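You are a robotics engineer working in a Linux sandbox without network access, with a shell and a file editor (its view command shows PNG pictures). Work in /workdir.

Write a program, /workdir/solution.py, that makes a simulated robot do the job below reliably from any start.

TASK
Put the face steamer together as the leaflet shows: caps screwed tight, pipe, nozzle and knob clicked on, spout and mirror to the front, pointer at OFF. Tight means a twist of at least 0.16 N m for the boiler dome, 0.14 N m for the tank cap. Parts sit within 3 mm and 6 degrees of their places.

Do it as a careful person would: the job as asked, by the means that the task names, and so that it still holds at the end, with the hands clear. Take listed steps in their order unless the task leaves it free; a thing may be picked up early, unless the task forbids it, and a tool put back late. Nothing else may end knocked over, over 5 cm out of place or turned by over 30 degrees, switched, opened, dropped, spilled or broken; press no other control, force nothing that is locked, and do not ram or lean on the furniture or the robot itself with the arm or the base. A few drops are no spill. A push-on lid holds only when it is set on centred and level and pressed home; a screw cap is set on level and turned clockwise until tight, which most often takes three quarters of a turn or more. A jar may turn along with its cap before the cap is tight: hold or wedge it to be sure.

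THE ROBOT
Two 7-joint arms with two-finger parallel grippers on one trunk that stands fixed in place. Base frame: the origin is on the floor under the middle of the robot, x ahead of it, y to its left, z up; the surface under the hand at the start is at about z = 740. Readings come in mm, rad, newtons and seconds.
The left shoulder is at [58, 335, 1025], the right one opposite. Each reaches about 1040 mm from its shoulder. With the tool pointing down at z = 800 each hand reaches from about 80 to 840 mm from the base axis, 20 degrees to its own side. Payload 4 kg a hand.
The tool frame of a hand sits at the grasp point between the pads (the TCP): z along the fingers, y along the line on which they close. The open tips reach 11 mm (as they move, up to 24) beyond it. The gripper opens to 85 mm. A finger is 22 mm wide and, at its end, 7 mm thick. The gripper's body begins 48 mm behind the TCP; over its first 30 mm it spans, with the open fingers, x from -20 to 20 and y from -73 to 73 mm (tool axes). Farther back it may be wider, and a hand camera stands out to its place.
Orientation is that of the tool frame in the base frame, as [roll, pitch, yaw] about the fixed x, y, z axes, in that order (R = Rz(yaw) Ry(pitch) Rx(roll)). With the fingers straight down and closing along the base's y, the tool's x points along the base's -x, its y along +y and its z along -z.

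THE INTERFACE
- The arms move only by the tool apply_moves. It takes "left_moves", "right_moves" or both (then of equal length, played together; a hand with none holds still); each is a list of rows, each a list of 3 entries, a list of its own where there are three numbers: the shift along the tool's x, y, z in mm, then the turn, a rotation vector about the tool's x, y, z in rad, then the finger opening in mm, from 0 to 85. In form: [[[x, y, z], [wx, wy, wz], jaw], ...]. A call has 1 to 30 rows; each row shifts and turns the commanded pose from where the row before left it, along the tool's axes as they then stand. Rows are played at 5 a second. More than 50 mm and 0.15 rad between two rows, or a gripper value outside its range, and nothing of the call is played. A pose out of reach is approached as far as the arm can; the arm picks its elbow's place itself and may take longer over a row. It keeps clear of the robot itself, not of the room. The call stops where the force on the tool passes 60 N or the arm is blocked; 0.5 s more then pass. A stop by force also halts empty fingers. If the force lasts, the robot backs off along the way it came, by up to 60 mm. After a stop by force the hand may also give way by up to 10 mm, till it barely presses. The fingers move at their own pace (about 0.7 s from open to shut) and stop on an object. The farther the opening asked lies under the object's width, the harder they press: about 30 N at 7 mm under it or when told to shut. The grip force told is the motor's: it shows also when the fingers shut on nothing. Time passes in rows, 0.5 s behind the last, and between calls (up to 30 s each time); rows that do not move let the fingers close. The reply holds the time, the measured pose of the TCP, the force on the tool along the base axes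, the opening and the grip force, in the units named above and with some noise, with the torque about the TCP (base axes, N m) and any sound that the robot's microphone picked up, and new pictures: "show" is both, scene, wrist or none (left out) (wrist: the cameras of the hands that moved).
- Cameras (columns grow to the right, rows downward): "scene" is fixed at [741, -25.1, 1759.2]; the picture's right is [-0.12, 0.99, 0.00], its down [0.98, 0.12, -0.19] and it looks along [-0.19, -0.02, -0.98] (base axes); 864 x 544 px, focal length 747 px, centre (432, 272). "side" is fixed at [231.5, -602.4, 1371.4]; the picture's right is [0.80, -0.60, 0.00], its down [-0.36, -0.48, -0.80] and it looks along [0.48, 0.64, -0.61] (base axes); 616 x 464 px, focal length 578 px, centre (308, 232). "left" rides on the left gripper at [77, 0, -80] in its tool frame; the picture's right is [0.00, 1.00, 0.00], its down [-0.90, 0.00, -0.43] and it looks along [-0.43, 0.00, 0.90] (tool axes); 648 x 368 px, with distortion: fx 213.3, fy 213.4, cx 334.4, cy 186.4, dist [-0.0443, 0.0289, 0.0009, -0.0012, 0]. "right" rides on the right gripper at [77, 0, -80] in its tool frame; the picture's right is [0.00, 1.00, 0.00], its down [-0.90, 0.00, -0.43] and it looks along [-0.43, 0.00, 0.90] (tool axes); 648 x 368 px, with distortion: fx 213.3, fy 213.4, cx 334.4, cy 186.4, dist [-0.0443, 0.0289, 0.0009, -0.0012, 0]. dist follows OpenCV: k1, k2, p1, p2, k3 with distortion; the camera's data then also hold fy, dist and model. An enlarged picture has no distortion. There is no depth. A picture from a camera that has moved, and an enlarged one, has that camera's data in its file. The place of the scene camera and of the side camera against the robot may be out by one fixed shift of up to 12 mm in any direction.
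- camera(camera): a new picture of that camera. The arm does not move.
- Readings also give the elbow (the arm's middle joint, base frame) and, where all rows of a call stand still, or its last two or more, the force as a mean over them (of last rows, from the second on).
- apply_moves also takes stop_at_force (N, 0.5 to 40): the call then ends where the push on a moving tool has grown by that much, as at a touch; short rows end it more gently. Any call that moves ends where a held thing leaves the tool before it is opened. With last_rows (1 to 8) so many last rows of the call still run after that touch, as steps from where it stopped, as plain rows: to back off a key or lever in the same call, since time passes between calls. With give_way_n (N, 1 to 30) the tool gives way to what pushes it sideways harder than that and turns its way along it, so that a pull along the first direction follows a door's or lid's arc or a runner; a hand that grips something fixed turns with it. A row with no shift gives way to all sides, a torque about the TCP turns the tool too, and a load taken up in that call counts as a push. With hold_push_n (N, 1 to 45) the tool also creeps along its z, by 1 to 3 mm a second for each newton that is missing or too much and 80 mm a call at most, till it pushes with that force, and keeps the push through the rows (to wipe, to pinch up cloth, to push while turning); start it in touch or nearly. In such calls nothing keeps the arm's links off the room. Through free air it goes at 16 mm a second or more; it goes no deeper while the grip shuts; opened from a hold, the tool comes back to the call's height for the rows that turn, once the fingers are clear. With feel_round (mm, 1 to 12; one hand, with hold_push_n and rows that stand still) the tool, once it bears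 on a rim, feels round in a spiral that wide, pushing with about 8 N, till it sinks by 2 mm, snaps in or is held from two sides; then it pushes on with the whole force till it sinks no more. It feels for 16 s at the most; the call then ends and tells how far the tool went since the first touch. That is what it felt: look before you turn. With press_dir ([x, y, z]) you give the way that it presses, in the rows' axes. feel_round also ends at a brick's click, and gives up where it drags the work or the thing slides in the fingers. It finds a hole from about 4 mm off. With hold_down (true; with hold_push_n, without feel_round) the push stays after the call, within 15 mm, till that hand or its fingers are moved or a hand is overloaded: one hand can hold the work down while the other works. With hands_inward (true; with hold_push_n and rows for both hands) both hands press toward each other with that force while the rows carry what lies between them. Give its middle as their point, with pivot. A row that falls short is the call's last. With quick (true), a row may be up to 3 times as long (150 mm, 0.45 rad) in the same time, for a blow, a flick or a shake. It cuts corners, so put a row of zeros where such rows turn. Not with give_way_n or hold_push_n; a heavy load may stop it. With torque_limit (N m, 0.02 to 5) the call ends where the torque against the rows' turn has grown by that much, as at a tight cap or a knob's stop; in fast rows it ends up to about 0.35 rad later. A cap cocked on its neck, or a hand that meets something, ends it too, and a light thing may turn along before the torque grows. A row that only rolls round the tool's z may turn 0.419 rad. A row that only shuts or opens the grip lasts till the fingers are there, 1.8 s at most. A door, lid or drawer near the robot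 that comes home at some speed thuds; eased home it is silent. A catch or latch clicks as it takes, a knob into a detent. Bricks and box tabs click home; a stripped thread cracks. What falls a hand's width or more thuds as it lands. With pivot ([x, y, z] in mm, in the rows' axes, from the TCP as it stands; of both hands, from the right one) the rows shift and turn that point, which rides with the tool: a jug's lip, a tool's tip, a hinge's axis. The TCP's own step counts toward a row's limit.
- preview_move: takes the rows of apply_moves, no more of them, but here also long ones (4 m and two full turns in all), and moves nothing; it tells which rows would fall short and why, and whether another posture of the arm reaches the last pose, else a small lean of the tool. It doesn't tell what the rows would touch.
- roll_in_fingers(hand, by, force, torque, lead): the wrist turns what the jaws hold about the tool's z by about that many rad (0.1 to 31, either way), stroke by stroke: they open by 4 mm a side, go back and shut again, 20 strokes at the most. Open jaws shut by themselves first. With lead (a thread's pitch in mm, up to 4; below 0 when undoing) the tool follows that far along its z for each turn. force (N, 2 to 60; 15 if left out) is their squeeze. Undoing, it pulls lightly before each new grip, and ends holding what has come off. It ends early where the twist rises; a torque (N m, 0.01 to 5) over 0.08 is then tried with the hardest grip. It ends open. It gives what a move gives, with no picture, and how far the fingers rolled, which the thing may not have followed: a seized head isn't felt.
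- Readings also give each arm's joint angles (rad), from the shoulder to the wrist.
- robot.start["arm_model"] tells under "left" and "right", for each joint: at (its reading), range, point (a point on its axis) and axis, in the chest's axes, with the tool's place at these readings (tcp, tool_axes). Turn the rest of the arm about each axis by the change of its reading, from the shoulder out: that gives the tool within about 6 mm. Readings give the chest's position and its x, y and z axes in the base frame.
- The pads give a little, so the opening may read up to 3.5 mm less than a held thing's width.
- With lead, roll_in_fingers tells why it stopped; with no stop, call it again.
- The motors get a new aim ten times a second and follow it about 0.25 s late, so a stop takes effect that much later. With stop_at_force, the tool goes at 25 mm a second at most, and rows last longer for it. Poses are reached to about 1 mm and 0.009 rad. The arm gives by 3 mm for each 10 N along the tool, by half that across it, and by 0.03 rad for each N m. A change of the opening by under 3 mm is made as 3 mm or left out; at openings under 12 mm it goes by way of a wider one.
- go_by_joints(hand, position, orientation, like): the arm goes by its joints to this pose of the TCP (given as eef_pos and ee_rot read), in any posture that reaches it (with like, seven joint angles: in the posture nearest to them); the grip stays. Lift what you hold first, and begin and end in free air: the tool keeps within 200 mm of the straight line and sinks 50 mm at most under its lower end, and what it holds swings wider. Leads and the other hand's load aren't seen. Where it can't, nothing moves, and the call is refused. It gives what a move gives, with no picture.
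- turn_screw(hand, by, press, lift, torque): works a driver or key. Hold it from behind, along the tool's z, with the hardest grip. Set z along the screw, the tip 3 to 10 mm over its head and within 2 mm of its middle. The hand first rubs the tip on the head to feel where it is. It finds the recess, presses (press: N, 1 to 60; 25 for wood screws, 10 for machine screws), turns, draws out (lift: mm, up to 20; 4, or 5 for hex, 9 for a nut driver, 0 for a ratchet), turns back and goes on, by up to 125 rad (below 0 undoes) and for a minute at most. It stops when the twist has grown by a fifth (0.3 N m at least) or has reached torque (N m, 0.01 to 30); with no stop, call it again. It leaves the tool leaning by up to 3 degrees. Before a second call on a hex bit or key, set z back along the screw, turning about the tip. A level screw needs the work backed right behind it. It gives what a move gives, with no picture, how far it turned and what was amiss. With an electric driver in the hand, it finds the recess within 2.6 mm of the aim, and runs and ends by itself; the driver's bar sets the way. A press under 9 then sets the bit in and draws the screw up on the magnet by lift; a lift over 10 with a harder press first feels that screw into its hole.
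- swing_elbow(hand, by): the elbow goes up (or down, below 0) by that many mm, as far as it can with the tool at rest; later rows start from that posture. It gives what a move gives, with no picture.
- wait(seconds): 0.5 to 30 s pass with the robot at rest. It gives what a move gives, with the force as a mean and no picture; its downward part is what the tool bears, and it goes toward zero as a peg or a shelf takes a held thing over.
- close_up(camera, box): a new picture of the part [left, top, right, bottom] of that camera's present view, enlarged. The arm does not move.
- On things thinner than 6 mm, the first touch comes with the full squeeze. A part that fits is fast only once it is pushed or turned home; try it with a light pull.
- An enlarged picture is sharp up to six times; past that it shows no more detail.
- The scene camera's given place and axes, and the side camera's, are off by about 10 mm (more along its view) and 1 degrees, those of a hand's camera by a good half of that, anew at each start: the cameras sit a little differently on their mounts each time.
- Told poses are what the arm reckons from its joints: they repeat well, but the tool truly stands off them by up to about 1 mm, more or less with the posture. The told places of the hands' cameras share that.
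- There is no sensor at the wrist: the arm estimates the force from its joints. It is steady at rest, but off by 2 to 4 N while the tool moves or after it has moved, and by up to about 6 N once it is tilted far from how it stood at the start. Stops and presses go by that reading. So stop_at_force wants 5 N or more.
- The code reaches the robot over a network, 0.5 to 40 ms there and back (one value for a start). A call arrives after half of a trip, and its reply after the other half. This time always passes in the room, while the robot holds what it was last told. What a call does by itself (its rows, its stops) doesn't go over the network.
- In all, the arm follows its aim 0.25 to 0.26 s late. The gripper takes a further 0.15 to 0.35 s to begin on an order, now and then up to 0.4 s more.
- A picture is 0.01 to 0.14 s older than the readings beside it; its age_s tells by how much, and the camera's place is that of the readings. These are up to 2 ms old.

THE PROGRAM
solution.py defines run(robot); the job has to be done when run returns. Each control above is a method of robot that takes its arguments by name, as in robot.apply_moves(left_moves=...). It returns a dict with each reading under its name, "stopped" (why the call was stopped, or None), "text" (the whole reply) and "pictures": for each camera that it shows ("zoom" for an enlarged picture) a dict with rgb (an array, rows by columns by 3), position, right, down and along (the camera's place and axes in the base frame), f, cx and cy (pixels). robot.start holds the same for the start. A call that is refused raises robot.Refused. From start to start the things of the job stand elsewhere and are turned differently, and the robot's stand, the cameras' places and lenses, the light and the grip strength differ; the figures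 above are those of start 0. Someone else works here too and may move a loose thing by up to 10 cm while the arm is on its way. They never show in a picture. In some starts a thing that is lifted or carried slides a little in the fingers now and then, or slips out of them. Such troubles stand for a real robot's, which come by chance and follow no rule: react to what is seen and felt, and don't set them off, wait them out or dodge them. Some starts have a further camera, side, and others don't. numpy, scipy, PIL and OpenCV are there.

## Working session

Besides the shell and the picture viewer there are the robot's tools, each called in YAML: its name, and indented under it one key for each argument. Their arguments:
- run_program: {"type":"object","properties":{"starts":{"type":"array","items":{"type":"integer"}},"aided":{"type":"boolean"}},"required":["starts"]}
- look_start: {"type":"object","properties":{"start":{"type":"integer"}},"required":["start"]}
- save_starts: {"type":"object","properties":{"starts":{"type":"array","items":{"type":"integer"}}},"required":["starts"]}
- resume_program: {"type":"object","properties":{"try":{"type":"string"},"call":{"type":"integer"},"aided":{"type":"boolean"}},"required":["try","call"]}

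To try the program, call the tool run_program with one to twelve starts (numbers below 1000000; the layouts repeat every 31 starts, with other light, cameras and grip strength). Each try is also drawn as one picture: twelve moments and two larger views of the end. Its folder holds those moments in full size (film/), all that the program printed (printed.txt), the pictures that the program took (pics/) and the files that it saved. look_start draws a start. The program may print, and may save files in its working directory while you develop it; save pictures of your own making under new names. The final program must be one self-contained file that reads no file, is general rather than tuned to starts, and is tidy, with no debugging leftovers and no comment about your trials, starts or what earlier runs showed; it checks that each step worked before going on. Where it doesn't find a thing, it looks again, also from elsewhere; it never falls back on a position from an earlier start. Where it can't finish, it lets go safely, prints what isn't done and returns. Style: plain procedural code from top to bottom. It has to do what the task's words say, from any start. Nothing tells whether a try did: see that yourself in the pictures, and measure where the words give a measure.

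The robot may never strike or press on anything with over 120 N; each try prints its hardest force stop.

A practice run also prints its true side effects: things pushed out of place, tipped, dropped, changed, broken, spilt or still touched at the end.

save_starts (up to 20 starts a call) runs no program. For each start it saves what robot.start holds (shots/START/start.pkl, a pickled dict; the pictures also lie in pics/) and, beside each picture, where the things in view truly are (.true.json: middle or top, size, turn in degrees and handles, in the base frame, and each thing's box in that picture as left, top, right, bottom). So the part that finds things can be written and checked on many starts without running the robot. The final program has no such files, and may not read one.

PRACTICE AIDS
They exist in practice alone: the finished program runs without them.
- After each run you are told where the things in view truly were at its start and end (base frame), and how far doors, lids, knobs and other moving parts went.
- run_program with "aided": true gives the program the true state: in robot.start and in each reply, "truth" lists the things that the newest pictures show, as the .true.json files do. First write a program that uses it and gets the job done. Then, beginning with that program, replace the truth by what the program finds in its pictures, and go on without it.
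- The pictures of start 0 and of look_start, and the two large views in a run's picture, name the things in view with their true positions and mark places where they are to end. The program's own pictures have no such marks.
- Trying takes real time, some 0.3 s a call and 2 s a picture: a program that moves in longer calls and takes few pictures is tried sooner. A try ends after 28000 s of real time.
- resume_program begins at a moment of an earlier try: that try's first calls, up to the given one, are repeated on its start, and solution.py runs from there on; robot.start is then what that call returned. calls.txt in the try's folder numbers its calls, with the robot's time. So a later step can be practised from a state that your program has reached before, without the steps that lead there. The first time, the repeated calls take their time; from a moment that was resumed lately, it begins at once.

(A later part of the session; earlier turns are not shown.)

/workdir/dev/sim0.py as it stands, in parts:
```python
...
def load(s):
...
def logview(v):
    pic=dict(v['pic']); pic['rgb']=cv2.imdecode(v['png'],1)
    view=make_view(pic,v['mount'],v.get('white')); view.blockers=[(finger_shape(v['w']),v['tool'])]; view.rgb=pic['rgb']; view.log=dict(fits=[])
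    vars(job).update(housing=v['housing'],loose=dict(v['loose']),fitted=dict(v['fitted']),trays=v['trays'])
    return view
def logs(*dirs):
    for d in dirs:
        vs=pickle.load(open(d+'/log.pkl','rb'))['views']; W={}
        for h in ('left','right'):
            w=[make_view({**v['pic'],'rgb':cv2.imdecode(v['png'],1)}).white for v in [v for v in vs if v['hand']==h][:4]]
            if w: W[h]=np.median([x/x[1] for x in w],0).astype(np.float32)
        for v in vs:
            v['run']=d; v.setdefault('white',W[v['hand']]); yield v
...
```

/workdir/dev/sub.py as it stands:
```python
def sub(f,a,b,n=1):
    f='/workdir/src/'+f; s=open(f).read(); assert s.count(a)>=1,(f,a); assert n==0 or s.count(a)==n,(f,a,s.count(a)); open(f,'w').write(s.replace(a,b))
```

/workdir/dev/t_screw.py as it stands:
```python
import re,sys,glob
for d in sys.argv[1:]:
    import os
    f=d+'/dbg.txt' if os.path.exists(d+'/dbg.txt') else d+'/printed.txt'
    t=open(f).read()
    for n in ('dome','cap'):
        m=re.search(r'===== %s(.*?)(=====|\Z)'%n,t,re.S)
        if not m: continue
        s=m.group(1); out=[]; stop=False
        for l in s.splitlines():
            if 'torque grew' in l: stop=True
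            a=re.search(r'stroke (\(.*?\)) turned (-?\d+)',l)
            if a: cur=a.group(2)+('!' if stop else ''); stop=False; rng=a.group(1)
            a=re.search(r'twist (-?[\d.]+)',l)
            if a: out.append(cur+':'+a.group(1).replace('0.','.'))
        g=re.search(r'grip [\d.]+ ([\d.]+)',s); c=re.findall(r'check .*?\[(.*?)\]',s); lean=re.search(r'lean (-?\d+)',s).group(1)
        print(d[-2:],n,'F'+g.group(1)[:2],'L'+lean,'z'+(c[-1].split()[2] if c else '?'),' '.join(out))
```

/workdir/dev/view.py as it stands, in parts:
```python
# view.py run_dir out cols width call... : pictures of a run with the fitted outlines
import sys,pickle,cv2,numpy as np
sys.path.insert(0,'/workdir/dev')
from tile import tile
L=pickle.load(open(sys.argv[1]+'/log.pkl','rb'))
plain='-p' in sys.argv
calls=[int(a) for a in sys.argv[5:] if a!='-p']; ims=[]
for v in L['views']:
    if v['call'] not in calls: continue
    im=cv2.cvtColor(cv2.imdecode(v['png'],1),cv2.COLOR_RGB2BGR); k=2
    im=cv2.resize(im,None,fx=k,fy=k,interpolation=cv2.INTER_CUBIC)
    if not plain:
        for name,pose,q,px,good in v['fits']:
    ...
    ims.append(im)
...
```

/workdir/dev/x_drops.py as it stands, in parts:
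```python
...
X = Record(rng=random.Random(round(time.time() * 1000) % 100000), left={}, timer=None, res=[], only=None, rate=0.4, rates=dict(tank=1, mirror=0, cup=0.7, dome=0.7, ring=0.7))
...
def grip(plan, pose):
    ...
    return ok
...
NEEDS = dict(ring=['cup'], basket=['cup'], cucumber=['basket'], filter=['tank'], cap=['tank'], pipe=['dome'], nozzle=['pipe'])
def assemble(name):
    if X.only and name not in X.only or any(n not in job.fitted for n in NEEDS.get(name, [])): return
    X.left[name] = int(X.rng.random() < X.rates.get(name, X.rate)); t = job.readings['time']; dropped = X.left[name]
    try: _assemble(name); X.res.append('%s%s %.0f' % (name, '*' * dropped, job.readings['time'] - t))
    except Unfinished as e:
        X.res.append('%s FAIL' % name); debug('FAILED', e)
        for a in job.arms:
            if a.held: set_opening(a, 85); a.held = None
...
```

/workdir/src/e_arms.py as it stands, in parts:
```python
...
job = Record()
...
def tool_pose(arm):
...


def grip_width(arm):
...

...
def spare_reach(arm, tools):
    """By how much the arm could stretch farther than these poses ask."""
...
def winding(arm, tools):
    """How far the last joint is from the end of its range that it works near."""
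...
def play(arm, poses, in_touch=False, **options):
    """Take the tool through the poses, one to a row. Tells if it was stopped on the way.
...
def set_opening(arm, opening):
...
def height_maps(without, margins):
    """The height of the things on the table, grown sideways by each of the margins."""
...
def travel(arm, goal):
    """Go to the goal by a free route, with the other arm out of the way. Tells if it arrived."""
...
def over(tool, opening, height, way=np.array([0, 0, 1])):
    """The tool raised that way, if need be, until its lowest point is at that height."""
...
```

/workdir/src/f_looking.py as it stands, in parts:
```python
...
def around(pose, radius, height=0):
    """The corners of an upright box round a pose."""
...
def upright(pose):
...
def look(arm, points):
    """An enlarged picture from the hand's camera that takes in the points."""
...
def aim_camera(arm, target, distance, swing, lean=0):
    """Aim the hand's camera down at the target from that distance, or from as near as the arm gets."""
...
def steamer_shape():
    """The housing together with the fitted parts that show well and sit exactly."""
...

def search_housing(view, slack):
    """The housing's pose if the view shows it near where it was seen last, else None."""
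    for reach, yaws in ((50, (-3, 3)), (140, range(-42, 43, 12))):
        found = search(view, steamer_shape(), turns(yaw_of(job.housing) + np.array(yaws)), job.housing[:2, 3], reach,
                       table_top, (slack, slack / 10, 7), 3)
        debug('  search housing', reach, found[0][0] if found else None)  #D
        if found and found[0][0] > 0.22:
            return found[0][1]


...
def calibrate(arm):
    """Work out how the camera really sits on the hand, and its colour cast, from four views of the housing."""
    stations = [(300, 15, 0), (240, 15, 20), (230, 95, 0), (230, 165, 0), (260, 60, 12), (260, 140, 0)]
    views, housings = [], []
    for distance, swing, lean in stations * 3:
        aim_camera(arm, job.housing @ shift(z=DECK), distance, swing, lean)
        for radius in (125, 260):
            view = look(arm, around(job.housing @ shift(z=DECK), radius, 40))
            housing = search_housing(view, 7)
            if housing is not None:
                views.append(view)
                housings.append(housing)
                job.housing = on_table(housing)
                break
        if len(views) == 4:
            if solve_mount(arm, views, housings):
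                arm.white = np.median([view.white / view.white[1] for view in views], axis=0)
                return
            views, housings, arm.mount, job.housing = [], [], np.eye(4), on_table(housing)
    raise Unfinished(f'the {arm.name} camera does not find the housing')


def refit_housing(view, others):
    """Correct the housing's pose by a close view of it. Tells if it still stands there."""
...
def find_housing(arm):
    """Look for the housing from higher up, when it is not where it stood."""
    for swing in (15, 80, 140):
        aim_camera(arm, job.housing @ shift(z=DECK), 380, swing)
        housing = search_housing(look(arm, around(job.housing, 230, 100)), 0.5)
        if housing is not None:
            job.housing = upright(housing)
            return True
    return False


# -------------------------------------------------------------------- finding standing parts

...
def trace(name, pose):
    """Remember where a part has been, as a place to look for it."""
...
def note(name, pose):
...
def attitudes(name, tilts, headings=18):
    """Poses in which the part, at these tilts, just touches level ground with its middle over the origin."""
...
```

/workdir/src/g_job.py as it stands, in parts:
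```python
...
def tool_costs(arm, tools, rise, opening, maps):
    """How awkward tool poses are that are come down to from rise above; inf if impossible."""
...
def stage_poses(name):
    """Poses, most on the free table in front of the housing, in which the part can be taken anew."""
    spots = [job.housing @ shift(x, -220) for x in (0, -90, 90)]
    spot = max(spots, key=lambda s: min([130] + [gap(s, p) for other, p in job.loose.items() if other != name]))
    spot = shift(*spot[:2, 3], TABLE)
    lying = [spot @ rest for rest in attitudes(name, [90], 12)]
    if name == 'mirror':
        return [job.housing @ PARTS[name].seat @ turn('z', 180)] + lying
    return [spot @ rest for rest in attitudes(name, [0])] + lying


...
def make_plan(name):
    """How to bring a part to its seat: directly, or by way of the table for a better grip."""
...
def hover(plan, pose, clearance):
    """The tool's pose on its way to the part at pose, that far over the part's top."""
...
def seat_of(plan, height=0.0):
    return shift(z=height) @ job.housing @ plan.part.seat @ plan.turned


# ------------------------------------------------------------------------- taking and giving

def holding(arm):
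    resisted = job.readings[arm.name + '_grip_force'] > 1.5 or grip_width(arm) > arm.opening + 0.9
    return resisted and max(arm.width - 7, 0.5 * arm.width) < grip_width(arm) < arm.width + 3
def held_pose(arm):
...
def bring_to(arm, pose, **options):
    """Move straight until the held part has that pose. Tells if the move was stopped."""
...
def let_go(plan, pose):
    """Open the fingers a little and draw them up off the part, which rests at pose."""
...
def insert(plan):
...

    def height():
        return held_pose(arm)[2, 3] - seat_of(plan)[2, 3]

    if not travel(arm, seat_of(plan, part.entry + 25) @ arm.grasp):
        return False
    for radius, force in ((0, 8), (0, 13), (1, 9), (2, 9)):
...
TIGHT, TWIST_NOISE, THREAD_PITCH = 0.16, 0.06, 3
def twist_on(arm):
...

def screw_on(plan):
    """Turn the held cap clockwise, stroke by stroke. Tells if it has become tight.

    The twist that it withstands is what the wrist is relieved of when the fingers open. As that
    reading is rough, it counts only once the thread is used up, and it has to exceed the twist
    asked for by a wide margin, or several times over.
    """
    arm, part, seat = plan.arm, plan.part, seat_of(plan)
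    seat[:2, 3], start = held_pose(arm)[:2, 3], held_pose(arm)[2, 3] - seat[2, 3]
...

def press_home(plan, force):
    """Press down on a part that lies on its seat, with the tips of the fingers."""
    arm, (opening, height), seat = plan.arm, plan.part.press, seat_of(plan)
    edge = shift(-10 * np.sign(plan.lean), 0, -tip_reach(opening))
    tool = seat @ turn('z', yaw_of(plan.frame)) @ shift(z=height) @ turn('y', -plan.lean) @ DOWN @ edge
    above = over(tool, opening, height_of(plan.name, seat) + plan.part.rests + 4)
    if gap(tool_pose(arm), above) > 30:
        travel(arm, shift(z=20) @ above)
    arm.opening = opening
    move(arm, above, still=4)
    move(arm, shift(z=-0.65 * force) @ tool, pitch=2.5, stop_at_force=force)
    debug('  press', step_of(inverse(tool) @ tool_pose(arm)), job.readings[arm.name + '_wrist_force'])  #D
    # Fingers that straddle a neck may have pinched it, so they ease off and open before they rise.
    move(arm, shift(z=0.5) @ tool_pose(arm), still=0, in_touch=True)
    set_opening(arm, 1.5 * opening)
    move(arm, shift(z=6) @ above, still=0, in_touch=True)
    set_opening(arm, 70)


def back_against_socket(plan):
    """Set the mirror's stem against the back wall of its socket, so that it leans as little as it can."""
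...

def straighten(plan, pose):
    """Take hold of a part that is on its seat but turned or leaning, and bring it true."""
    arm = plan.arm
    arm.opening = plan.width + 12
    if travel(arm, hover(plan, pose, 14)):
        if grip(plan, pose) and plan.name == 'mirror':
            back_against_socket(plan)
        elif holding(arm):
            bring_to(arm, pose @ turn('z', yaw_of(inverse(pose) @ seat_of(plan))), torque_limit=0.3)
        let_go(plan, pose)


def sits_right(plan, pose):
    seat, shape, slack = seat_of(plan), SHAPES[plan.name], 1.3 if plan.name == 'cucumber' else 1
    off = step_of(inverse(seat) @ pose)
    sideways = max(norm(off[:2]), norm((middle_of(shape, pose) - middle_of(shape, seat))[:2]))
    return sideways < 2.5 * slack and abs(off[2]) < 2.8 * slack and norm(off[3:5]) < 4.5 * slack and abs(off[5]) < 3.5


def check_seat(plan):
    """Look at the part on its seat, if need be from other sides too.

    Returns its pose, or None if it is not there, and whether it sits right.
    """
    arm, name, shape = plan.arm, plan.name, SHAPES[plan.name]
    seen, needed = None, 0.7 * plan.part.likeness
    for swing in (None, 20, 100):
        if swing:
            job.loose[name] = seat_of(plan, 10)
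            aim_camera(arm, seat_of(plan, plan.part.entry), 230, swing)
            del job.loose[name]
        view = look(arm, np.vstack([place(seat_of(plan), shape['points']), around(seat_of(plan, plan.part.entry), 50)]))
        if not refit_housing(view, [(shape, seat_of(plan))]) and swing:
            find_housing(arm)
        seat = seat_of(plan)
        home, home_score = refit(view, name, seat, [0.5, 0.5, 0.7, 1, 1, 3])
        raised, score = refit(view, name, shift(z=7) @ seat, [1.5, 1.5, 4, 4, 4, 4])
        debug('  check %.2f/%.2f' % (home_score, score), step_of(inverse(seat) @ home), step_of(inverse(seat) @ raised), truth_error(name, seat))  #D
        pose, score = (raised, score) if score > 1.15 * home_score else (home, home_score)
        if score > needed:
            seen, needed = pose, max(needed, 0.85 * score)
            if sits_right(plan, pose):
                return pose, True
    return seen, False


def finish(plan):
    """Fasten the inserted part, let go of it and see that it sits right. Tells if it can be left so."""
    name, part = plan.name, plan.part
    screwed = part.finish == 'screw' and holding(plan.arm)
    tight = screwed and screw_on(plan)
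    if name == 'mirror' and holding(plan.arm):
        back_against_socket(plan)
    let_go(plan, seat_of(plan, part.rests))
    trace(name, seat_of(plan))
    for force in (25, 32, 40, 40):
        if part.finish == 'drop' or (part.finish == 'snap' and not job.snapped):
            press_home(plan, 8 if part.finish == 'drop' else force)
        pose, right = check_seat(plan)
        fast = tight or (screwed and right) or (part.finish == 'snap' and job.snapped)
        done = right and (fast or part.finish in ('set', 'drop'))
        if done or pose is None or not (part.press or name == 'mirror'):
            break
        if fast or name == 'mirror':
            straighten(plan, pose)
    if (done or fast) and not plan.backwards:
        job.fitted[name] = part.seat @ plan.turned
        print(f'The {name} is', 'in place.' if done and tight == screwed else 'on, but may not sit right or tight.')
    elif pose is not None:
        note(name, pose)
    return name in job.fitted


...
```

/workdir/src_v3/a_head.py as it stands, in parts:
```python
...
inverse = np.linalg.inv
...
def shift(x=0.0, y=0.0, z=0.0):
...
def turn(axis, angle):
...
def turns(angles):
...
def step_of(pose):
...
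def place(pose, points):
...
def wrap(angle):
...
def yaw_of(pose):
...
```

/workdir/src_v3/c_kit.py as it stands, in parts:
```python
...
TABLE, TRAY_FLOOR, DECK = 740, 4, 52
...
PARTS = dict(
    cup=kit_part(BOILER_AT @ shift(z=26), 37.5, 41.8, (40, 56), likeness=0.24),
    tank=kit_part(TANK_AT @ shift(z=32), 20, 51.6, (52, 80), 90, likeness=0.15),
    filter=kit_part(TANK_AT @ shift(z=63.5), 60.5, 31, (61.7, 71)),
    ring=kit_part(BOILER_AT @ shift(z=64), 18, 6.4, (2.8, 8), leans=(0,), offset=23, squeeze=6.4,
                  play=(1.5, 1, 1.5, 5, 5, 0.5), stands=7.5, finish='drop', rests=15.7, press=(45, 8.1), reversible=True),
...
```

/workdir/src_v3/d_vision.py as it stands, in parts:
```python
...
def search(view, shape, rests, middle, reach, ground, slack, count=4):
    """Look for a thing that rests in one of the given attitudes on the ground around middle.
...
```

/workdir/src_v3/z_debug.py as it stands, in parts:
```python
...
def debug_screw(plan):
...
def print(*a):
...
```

```bash
cd /workdir && export OMP_NUM_THREADS=1 OPENBLAS_NUM_THREADS=1; cat > /tmp/t.py <<'E'
exec(open('/workdir/dev/sim0.py').read())
load(0)
for v in logs('runs/019_start108'):
    if v['call'] in (403,405,407,542,544,546):
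        view=logview(v); t=v['truth']['housing']; print(v['call'],'believed',job.housing[:3,3],'%.0f'%yaw_of(job.housing),'true',t['centre'],t['yaw'],t.get('tilt'))
        t0=time.time()
        for reach,yaws in ((140,range(-42,43,12)),(140,range(-84,85,12))):
            f=search(view,steamer_shape(),turns(yaw_of(job.housing)+np.array(yaws)),job.housing[:2,3],reach,table_top,(0.5,0.05,7),3)
            print('   ',[('%.2f'%s,p[:2,3].round(),round(yaw_of(p))) for s,p in f],'%.1fs'%(time.time()-t0))
E
python3 /tmp/t.py; python3 dev/view.py runs/019_start108 /tmp/a.png 2 600 403 407 -p
```

```text
403 believed [690.09 -53.9  740.27] -92 true [725.0, -40.0, 772.0] -109.0 0
    [('0.20', array([725., -41.]), -109), ('0.03', array([677., -65.]), -55), ('0.01', array([ 690., -194.]), -135)] 0.4s
    [('0.20', array([724., -41.]), -109), ('0.05', array([ 669., -109.]), -12), ('0.03', array([688., -54.]), -70)] 1.0s
405 believed [690.09 -53.9  740.27] -92 true [725.0, -40.0, 772.0] -109.0 0
    [('0.17', array([725., -40.]), -109), ('0.03', array([687., -73.]), -42), ('0.02', array([ 709., -141.]), -111)] 0.4s
    [('0.17', array([725., -40.]), -109), ('0.09', array([794., -74.]), 178), ('0.03', array([686., -80.]), -35)] 0.8s
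407 believed [690.09 -53.9  740.27] -92 true [725.0, -40.0, 772.0] -109.0 0
    [('0.16', array([725., -41.]), -109), ('0.03', array([682., -60.]), -61), ('0.01', array([634., -95.]), -100)] 0.4s
    [('0.16', array([724., -41.]), -109), ('0.05', array([ 668., -105.]), -17), ('0.04', array([780., -70.]), -174)] 1.0s
542 believed [690.09 -53.9  740.27] -92 true [679.0, -27.0, 776.0] -109.0 2
    [('0.17', array([681., -29.]), -110), ('0.03', array([636., -70.]), -48), ('0.01', array([693.,  69.]), -87)] 0.4s
    [('0.18', array([681., -29.]), -110), ('0.04', array([ 624., -106.]), -7), ('0.04', array([739., -76.]), 174)] 1.0s
544 believed [690.09 -53.9  740.27] -92 true [679.0, -27.0, 776.0] -109.0 2
    [('0.12', array([680., -29.]), -110), ('0.04', array([651., -55.]), -53), ('0.02', array([762., -11.]), -60)] 0.3s
    [('0.11', array([680., -28.]), -110), ('0.05', array([726., -52.]), -162), ('0.02', array([664., -51.]), -20)] 0.7s
546 believed [690.09 -53.9  740.27] -92 true [679.0, -27.0, 776.0] -109.0 2
    [('0.13', array([680., -29.]), -110), ('0.02', array([628., -68.]), -42), ('0.01', array([ 644., -138.]), -106)] 0.4s
    [('0.17', array([679., -30.]), -110), ('0.02', array([696.,  89.]), 1), ('0.02', array([642., -45.]), -19)] 0.9s
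```

View /tmp/a.png

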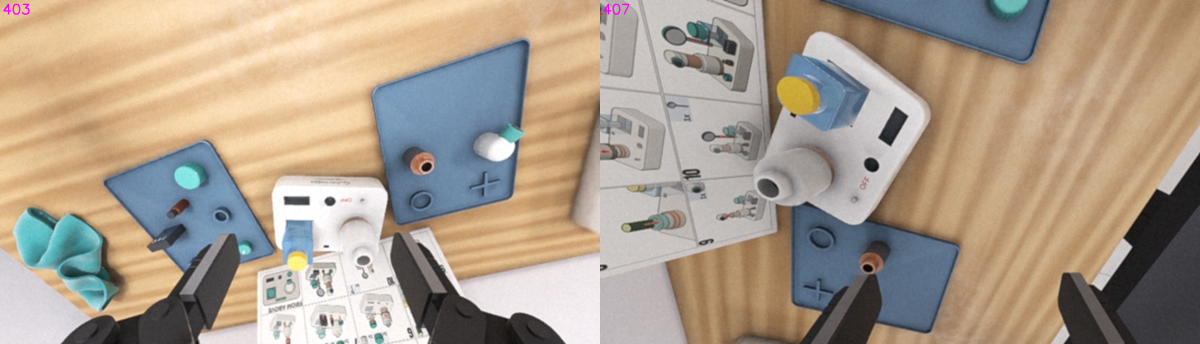

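```bash
cd /workdir && python3 dev/t_screw.py runs/019_* runs/018_start9[678] | cut -c1-230; cat dev/t_fplan.py | head -40
```

```text
01 dome F26 L0 z-0.03 56:.06 231:.06 406:.12 546!:-.36 556:.47
01 cap F34 L15 z0.38 28:.10 45!:.00 55:-.02 132:.09 209:-.02 286:.04 363:.00 440:-.03 517:-.06 544!:.00 554:.87
02 dome F37 L0 z-0.02 56:-.06 231:.06 406:.15 532!:-.20 542:.55
02 cap F37 L0 z0.67 175:.15 350:.00 525:-.03 541!:-.02 547!:.10 557:.65
03 dome F40 L0 z0.16 17!:.01 27:-.02 202:.07 377:.01 540!:-.23 550:.59
03 cap F40 L8 z0.12 28:.08 133:-.02 238:-.02 343:.11 448:-.06 545!:-.05 555:.80
04 dome F24 L8 z0.16 28:.02 126:.02 224:.02 322:-.01 352!:-.02 362:.00 460:.04 510!:-.04 520:.01 541!:-.24 551:.71
04 cap F23 L15 z0.36 91:.03 217:-.03 343:-.06 469:.04 519!:-.01 529:.15 544!:-.02 554:.44
05 dome F28 L8 z-0.19 70:.00 121!:.01 131:-.01 222:-.01 313:-.03 404:.05 495!:-.09 505:-.03 540!:.02 550:.48
05 cap F32 L0 z0.39 161:.03 336:-.08 366!:-.02 376:.00 528!:.10 538:.21 543!:-.07 553:.64
06 dome F33 L0 z0.2 56:.02 231:.01 406:-.21 543!:-.10 548!:-.15 558:.91
06 cap F33 L0 z0.58 175:.11 350:.03 525:.09 543!:.00 553:.88
07 dome F25 L0 z-0.08 56:-.01 231:.05 406:.00 547!:-.20 557:.58
07 cap F24 L8 z0.28 84:.03 196:.03 308:.23 420:-.02 532:.23 553!:-.11 563:.65
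08 dome F33 L15 z0.05 21:.14 91:.04 161:.06 181!:-.01 191:.01 261:-.01 331:.03 401:.20 456!:.01 466:.31 488!:.03 498:.17 523!:.00 533:.20 560!:-.04 570:.11 607!:.01 617:.17 687:.24 757:.09 827:.10 897:.15 967:.08 1037:.13 1060!:.0
08 cap F33 L8 z? 
96 dome F38 L0 z0.1 49:.13 224:-.12 399:.11 536!:-.16 546:.90
exec(open('/workdir/dev/sim0.py').read())
F=sorted([e for k in (0,1) for e in pickle.load(open('dev/fallen%d.pkl'%k,'rb'))],key=lambda e:e[:2])
def debug(*a): print('  ',d[-2:],*a[1:],'%.1fs'%(time.time()-t0),flush=True)
import os
part=int(os.environ.get('PART',0)); parts=int(os.environ.get('PARTS',1))
for name,d,p,housing,loose,trays in F[part::parts]:
    if sys.argv[1:] and name not in sys.argv[1:]: continue
    load(0); order=list(PARTS); before=order[:order.index(name)]
    vars(job).update(housing=housing,trays=trays,loose={n:q for n,q in loose.items() if n not in before},fitted={n:PARTS[n].seat for n in before})
    job.loose[name]=p
    for k in range(4):
        t0=time.time()
        try: plan=make_plan(name)
        except Unfinished as e: break
        if plan.backwards: job.loose[name]=seat_of(plan)
        elif plan.stage is None: break
        else: job.loose[name]=plan.stageTraceback (most recent call last):
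  File "/workdir/dev/t_screw.py", line 16, in <module>
    g=re.search(r'grip [\d.]+ ([\d.]+)',s); c=re.findall(r'check .*?\[(.*?)\]',s); lean=re.search(r'lean (-?\d+)',s).group(1)
                                                                                        ^^^^^^^^^^^^^^^^^^^^^^^^^^^^^^^^^^
AttributeError: 'NoneType' object has no attribute 'group'
```

```bash
cd /workdir && cat > /tmp/edit3.py <<'E'
exec(open('dev/sub.py').read())
sub('f_looking.py', '''def search_housing(view, slack):
    """The housing's pose if the view shows it near where it was seen last, else None."""
    for reach, yaws in ((50, (-3, 3)), (140, range(-42, 43, 12))):
        found = search(view, steamer_shape(), turns(yaw_of(job.housing) + np.array(yaws)), job.housing[:2, 3], reach,
                       table_top, (slack, slack / 10, 7), 3)
        debug('  search housing', reach, found[0][0] if found else None)  #D
        if found and found[0][0] > 0.22:
            return found[0][1]
''', '''def search_housing(view, slack, least):
    """The housing's pose if the view shows it with the least score near where it was seen last, else None."""
    for reach, yaws, enough in ((50, (-3, 3), 0.22), (150, range(-66, 67, 12), least)):
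        found = search(view, steamer_shape(), turns(yaw_of(job.housing) + np.array(yaws)), job.housing[:2, 3], reach,
                       table_top, (slack, slack / 10, 7), 3)
        debug('  search housing', reach, found[0][0] if found else None)  #D
        if found and found[0][0] > enough:
            return found[0][1]
''')
sub('f_looking.py', "housing = search_housing(view, 7)", "housing = search_housing(view, 7, 0.22)")
sub('f_looking.py', '''    for swing in (15, 80, 140):
        aim_camera(arm, job.housing @ shift(z=DECK), 380, swing)
        housing = search_housing(look(arm, around(job.housing, 230, 100)), 0.5)
        if housing is not None:
            job.housing = upright(housing)
            return True
    return False
''', '''    for swing in (15, 80, 140):
        aim_camera(arm, job.housing @ shift(z=DECK), 380, swing)
        housing = search_housing(look(arm, around(job.housing, 230, 100)), 0.5, 0.07)
        if housing is not None:
            before, job.housing = job.housing, upright(housing)
            if refit_housing(look(arm, around(job.housing, 110, 100)), ()):
                return True
            job.housing = before
    return False
''')
sub('g_job.py', '''    lying = [spot @ rest for rest in attitudes(name, [90], 12)]
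    if name == 'mirror':
        return [job.housing @ PARTS[name].seat @ turn('z', 180)] + lying
    return [spot @ rest for rest in attitudes(name, [0])] + lying
''', '''    if name == 'mirror':
        return [job.housing @ PARTS[name].seat @ turn('z', 180)] + [spot @ rest for rest in attitudes(name, [90], 12)]
    return [spot @ rest for rest in attitudes(name, [0, 90] + [180] * (name != 'nozzle'), 12)]
''')
s=open('src/g_job.py').read()
a=s.index('def screw_on(plan):'); b=s.index('def press_home(')
s=s[:a]+'''def screw_on(plan, height):
    """Turn the held cap clockwise from that height over its place, stroke by stroke. Tells if it has become tight.

    The twist that it withstands is what the wrist is relieved of when the fingers open. As that
    reading is rough, it counts only once the thread is used up, and it has to exceed the twist
    asked for by a wide margin, or several times over.
    """
    arm, part, seat = plan.arm, plan.part, seat_of(plan)
    seat[:3, 3] = held_pose(arm)[:3, 3]
    thread, wide = 360 * max(height, 0) / THREAD_PITCH, part.width + 18

    def tool_at(angle, turned):
        return shift(z=-THREAD_PITCH * min(turned, thread) / 360 - 1.2) @ seat @ turn('z', angle) @ arm.grasp

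    def room(direction):
        tools = np.array([tool_at(direction * angle, thread) for angle in range(7, 176, 7)])
        free = tool_costs(arm, tools, 0, wide, height_maps(plan.name, (2, 4, 6))) < np.inf
        free &= (winding(arm, tools) > 5) & (spare_reach(arm, tools) > min(18, 0.6 * spare_reach(arm, tool_pose(arm))))
        return direction * 7 * int(np.r_[free, False].argmin())

    low, high = room(-1), room(1)
    angle, turned, excess, stopped = 0, 0, 0, False
    for _ in range(50):
        end = max(low, angle - 10) if stopped else low
        stroke = [tool_at(a, turned + angle - a) for a in [*range(angle - 7, end, -7), end, end, end]]
        stopped = play(arm, stroke, in_touch=True, torque_limit=1.0 if stopped else 0.3)
        reached = wrap(yaw_of(inverse(seat) @ held_pose(arm))) if stopped else end
        turned, angle, twist = turned + angle - reached, round(reached), twist_on(arm)
        debug('  stroke', (low, high), 'turned %.0f' % turned, 'off', step_of(inverse(tool_at(angle, turned)) @ tool_pose(arm))[:3], job.readings[arm.name + '_wrist_torque'], job.readings[arm.name + '_wrist_force'], grip_width(arm))  #D
        if not holding(arm):
            break
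        set_opening(arm, wide)
        debug('     twist %.2f' % (twist - twist_on(arm)), job.readings[arm.name + '_wrist_torque'], job.readings[arm.name + '_wrist_force'], debug_screw(plan))  #D
        if not stopped and turned > thread - 27:
            excess = max(0, excess + twist - twist_on(arm) - TIGHT - TWIST_NOISE)
        if excess > 0.2 or turned > thread + 500:
            break
        back = min(high, max(low + 10, angle) if stopped else low + 175)
        play(arm, [tool_at(a, turned) for a in [*range(angle, back, 7), back, back]], in_touch=True)
        debug('     back', step_of(inverse(tool_at(back, turned)) @ tool_pose(arm))[:3])  #D
        set_opening(arm, part.width - part.squeeze)
        angle = back
    return excess > 0.2


'''+s[b:]
a=s.index('def straighten('); b=s.index('def sits_right(')
s=s[:a]+'''def height_over_seat(plan, pose):
    return pose[2, 3] - seat_of(plan)[2, 3]


def work_in_place(plan, pose):
    """Do what is left to do for a part that is held on its seat at pose, and let go of it."""
    arm = plan.arm
    if holding(arm):
        if plan.part.finish == 'screw':
            plan.tight = screw_on(plan, height_over_seat(plan, pose))
        elif plan.name == 'mirror':
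            back_against_socket(plan)
        elif job.snapped and plan.part.symmetry == 360:
            bring_to(arm, pose @ turn('z', yaw_of(inverse(pose) @ seat_of(plan))), torque_limit=0.3)
    let_go(plan, pose)


def rework(plan, pose):
    """Take hold again of a part that is on its seat but loose, turned or leaning."""
    plan.arm.opening = plan.width + 12
    if travel(plan.arm, hover(plan, pose, 14)):
        grip(plan, pose)
        work_in_place(plan, pose)


'''+s[b:]
a=s.index('def finish('); b=s.index('def assemble(')
s=s[:a]+'''def finish(plan):
    """Fasten the inserted part, let go of it and see that it sits right. Tells if it can be left so."""
    name, part, plan.tight = plan.name, plan.part, False
    work_in_place(plan, seat_of(plan, part.rests))
    trace(name, seat_of(plan))
    for force in (25, 32, 40, 40):
        if part.finish == 'drop' or (part.finish == 'snap' and not job.snapped):
            press_home(plan, 8 if part.finish == 'drop' else force)
        pose, right = check_seat(plan)
        fast = plan.tight or (part.finish == 'snap' and job.snapped)
        threaded = part.finish == 'screw' and pose is not None and height_over_seat(plan, pose) < part.rests - 1.2
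        done = right and (fast or part.finish in ('set', 'drop'))
        if done or pose is None or plan.tight or not (part.press or threaded or name == 'mirror'):
            break
        if fast or threaded or name == 'mirror':
            rework(plan, pose)
    if (done or fast or threaded) and not plan.backwards:
        job.fitted[name] = part.seat @ plan.turned
        print(f'The {name} is', 'in place.' if done else 'on, but may not sit right or tight.')
    elif pose is not None:
        note(name, pose)
    return name in job.fitted


'''+s[b:]
open('src/g_job.py','w').write(s)
sub('g_job.py', '''    for swing in (None, 20, 100):
        if swing:
            job.loose[name] = seat_of(plan, 10)
            aim_camera(arm, seat_of(plan, plan.part.entry), 230, swing)
            del job.loose[name]
        view = look(arm, np.vstack([place(seat_of(plan), shape['points']), around(seat_of(plan, plan.part.entry), 50)]))
        if not refit_housing(view, [(shape, seat_of(plan))]) and swing:
            find_housing(arm)
        seat = seat_of(plan)
''', '''    for swing in (None, 20, 100, 60):
        if swing:
            job.loose[name] = seat_of(plan, 10)
            aim_camera(arm, seat_of(plan, plan.part.entry), 230, swing)
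            del job.loose[name]
        view = look(arm, np.vstack([place(seat_of(plan), shape['points']), around(seat_of(plan, plan.part.entry), 50)]))
        if not refit_housing(view, [(shape, seat_of(plan))]) and swing == 20 and find_housing(arm):
            continue
        seat = seat_of(plan)
''')
sub('g_job.py', '''
    def height():
        return held_pose(arm)[2, 3] - seat_of(plan)[2, 3]

''', '''
    def height():
        return height_over_seat(plan, held_pose(arm))

''')
sub('g_job.py', '''def height_over_seat(plan, pose):
    return pose[2, 3] - seat_of(plan)[2, 3]


''', '')
sub('g_job.py', '''    return shift(z=height) @ job.housing @ plan.part.seat @ plan.turned

''', '''    return shift(z=height) @ job.housing @ plan.part.seat @ plan.turned


def height_over_seat(plan, pose):
    return pose[2, 3] - seat_of(plan)[2, 3]

''')
E
python3 /tmp/edit3.py; cat >> dev/x_drops.py <<'E'
_call2 = call
def call(control, **kw):
    if job.readings['time'] > X.cap: raise RuntimeError('time cap')
    return _call2(control, **kw)
X.cap = 2200
E
python3 dev/build.py debug -x dev/x_drops.py; export OMP_NUM_THREADS=1 OPENBLAS_NUM_THREADS=1; cat > /tmp/t.py <<'E'
exec(open('/workdir/dev/sim0.py').read())
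load(0)
def debug(*a): print(*a)
for v in logs('runs/019_start106'):
    if v['call']==382:
        logview(v); job.loose['knob']=[f for f in v['fits'] if f[0]=='knob'][-1][1]
        for k in range(4):
            plan=make_plan('knob')
            if plan.stage is None: break
            job.loose['knob']=plan.stage
E
python3 /tmp/t.py
```

```text
1791 lines
plan knob left cost inf w 28.0 lean 0 tilt 179->0 tool 1/0->0/0 wind 203->39 bend 128->35 staged Traceback (most recent call last):
  File "/tmp/t.py", line 8, in <module>
    plan=make_plan('knob')
  File "/workdir/src/g_job.py", line 134, in make_plan
    raise Unfinished(f'no hand can bring the {name} to its place')
Unfinished: no hand can bring the knob to its place
```

```bash
cd /workdir && ls && wc -l src/* && cat src/a_head.py src/b_shapes.py
```

```text
dev
pics
runs
shots
solution.py
src
src_v1
src_v2
src_v3
start0
   74 src/a_head.py
   96 src/b_shapes.py
   99 src/c_kit.py
  205 src/d_vision.py
  250 src/e_arms.py
  418 src/f_looking.py
  538 src/g_job.py
   66 src/z_debug.py
 1746 total
"""Assemble the face steamer in the order of its leaflet.

Lengths are in mm and angles in degrees. Poses are 4 x 4 matrices; a part's frame stands in
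the middle of its foot with z up. Things are located by fitting the edges of their shapes
to camera pictures.
"""
from itertools import product
from types import SimpleNamespace as Record

import cv2
import numpy as np
from scipy.optimize import least_squares
from scipy.spatial.transform import Rotation

inverse = np.linalg.inv
norm = np.linalg.norm


# ------------------------------------------------------------------------------------ poses

def shift(x=0.0, y=0.0, z=0.0):
    pose = np.eye(4)
    pose[:3, 3] = x, y, z
    return pose


def turn(axis, angle):
    pose = np.eye(4)
    pose[:3, :3] = Rotation.from_euler(axis, angle, degrees=True).as_matrix()
    return pose


def turns(angles):
    return np.array([turn('z', angle) for angle in angles])


def nudge(step):
    """The pose(s) for step(s) made of a shift and a rotation vector."""
    step = np.asarray(step, float)
    pose = np.zeros(step.shape[:-1] + (4, 4))
    pose[..., :3, :3] = Rotation.from_rotvec(np.radians(step[..., 3:])).as_matrix()
    pose[..., :3, 3] = step[..., :3]
    pose[..., 3, 3] = 1
    return pose


def step_of(pose):
    return np.r_[pose[:3, 3], np.degrees(Rotation.from_matrix(pose[:3, :3]).as_rotvec())]


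def place(pose, points):
    return points @ np.swapaxes(pose[..., :3, :3], -1, -2) + pose[..., None, :3, 3]


def unit(vectors):
    return vectors / np.maximum(norm(vectors, axis=-1, keepdims=True), 1e-9)


def wrap(angle):
    return (angle + 180) % 360 - 180


def yaw_of(pose):
    return np.degrees(np.arctan2(pose[1, 0], pose[0, 0]))


def tilt_of(pose):
    return np.degrees(np.arccos(np.clip(pose[2, 2], -1, 1)))


def gap(a, b):
    """The horizontal distance between two poses."""
    return norm(a[:2, 3] - b[:2, 3])


# ----------------------------------------------------------------------------------- shapes

# Log red / green, log blue / green and log brightness against the picture, then their spreads.
COLOURS = dict(
    teal=(-1.25, -0.05, 0, 0.3, 0.18, 3), orange=(1.12, -0.85, -0.8, 0.33, 0.42, 3),
    yellow=(0.32, -1.9, 0, 0.25, 0.6, 3), white=(0, 0, 0.7, 0.17, 0.15, 1),
    pale=(-0.04, -0.4, 0.9, 0.2, 0.25, 0.9), black=(-0.08, 0.15, -1.55, 0.25, 0.2, 0.95),
    brown=(0.78, -0.24, -1.55, 0.37, 0.3, 0.9), green=(-0.65, -0.72, -1.85, 0.37, 0.48, 1.1),
    copper=(0.48, -0.26, -0.5, 0.5, 0.33, 1.6), steel=(-0.03, 0.08, 0, 0.25, 0.2, 3),
    glass=(-0.65, 0.47, -0.1, 0.2, 0.16, 0.8), blue=(-0.48, 0.4, -0.5, 0.22, 0.2, 2),
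    shiny=(0, 0, 0, 0.8, 0.9, 3), lettering=(0, 0, 1.1, 0.25, 0.2, 0.65))


def solid(colour, profile, core=(0, 0), sides=48, pose=np.eye(4), spacing=2.0):
    """Sweep a profile of (radius, height) points round a rectangular core.

    The result holds the faces, coloured spots on them, and samples of every edge with the
    normals on its two sides.
    """
    angle = (np.arange(sides) + 0.5) * 2 * np.pi / sides
    around = np.c_[np.cos(angle), np.sin(angle)] / np.cos(np.pi / sides)
    rings = np.array([np.c_[(around * r + np.sign(around) * core) * (r > 0), np.full(sides, z)]
                      for r, z in profile])
    rings = place(pose, rings)
    after = np.roll(rings, -1, axis=1)
    faces = np.stack([rings[:-1], after[:-1], after[1:], rings[1:]], axis=2)
    normals = unit(np.cross(faces[:, :, 2] - faces[:, :, 0], faces[:, :, 3] - faces[:, :, 1]))
    padded = np.concatenate([0 * normals[:1], normals, 0 * normals[:1]])
    start, end, one, other = (np.concatenate(pair).reshape(-1, 3) for pair in (
        (rings, rings[:-1]), (after, rings[1:]),
        (padded[:-1], normals), (padded[1:], np.roll(normals, 1, axis=1))))
    length = norm(end - start, axis=1)
    count = np.ceil(length / spacing - 0.05).astype(int)
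    edge = np.repeat(np.arange(len(count)), count)
    along = np.concatenate([(np.arange(n) + 0.5) / n for n in count if n])
    area = norm(np.cross(faces[:, :, 2] - faces[:, :, 0], faces[:, :, 3] - faces[:, :, 1]), axis=2)
    faces, normals, random = faces.reshape(-1, 4, 3), normals.reshape(-1, 3), np.random.default_rng(0)
    face = random.choice(area.size, int(area.sum() / 6 / spacing ** 2) + 1, p=area.ravel() / area.sum())
    return dict(faces=faces, normals=normals,
                spots=np.einsum('ij,ijk->ik', random.dirichlet(np.ones(4) / 2, len(face)), faces[face]),
                spot_normals=normals[face], spot_colours=np.full(len(face), colour),
                points=start[edge] + along[:, None] * (end - start)[edge],
                tangents=unit(end - start)[edge], one=one[edge], other=other[edge],
                lengths=(length / np.maximum(count, 1))[edge])


def block(colour, size, pose=np.eye(4), spacing=2.0):
    x, y, z = size
    return solid(colour, [(0, 0), (0.5, 0), (0.5, z), (0, z)], (x / 2 - 0.5, y / 2 - 0.5), 4, pose, spacing)


def patch(colour, size, pose):
    """A flat rectangle, or a disc if one length is given."""
    if len(size) == 1:
        return solid(colour, [(size[0] / 2, 0), (0, 0)], pose=pose)
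    return solid(colour, [(0.5, 0), (0, 0)], (size[0] / 2 - 0.5, size[1] / 2 - 0.5), 4, pose)


def joined(*solids):
    return {key: np.concatenate([s[key] for s in solids]) for key in solids[0]}


def edgeless(shape):
    """The shape as a mere area of colour."""
    return {**shape, **{key: shape[key][:0] for key in ('points', 'tangents', 'one', 'other', 'lengths')}}


def moved(shape, pose):
    places = {key: place(pose, shape[key]) for key in ('faces', 'spots', 'points')}
    directions = {key: shape[key] @ pose[:3, :3].T for key in ('normals', 'spot_normals', 'tangents', 'one', 'other')}
    return {**shape, **places, **directions}


def length_of(shape):
    return shape['points'][:, 2].max()


def middle_of(shape, pose=np.eye(4)):
    """The point halfway up the thing's axis."""
    return pose[:3, 3] + pose[:3, 2] * length_of(shape) / 2


def hidden(points, eye, shape):
    """Which points the shape hides from the eye; all are given in the shape's frame."""
    corners = shape['faces'] - eye
    facing = np.einsum('ij,ij->i', shape['normals'], corners[:, 0])
    front = facing < 0
    corners, rays = corners[front], points - eye
    sides = np.cross(corners, np.roll(corners, -1, axis=1))
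    inside = np.ones((len(points), len(corners)), bool)
    for k in range(4):
        inside &= rays @ sides[:, k].T <= 1e-6
    hit = facing[front] / np.minimum(rays @ shape['normals'][front].T, -1e-9)
    return (inside & (hit < 1 - 0.8 / norm(rays, axis=1)[:, None])).any(axis=1)
```

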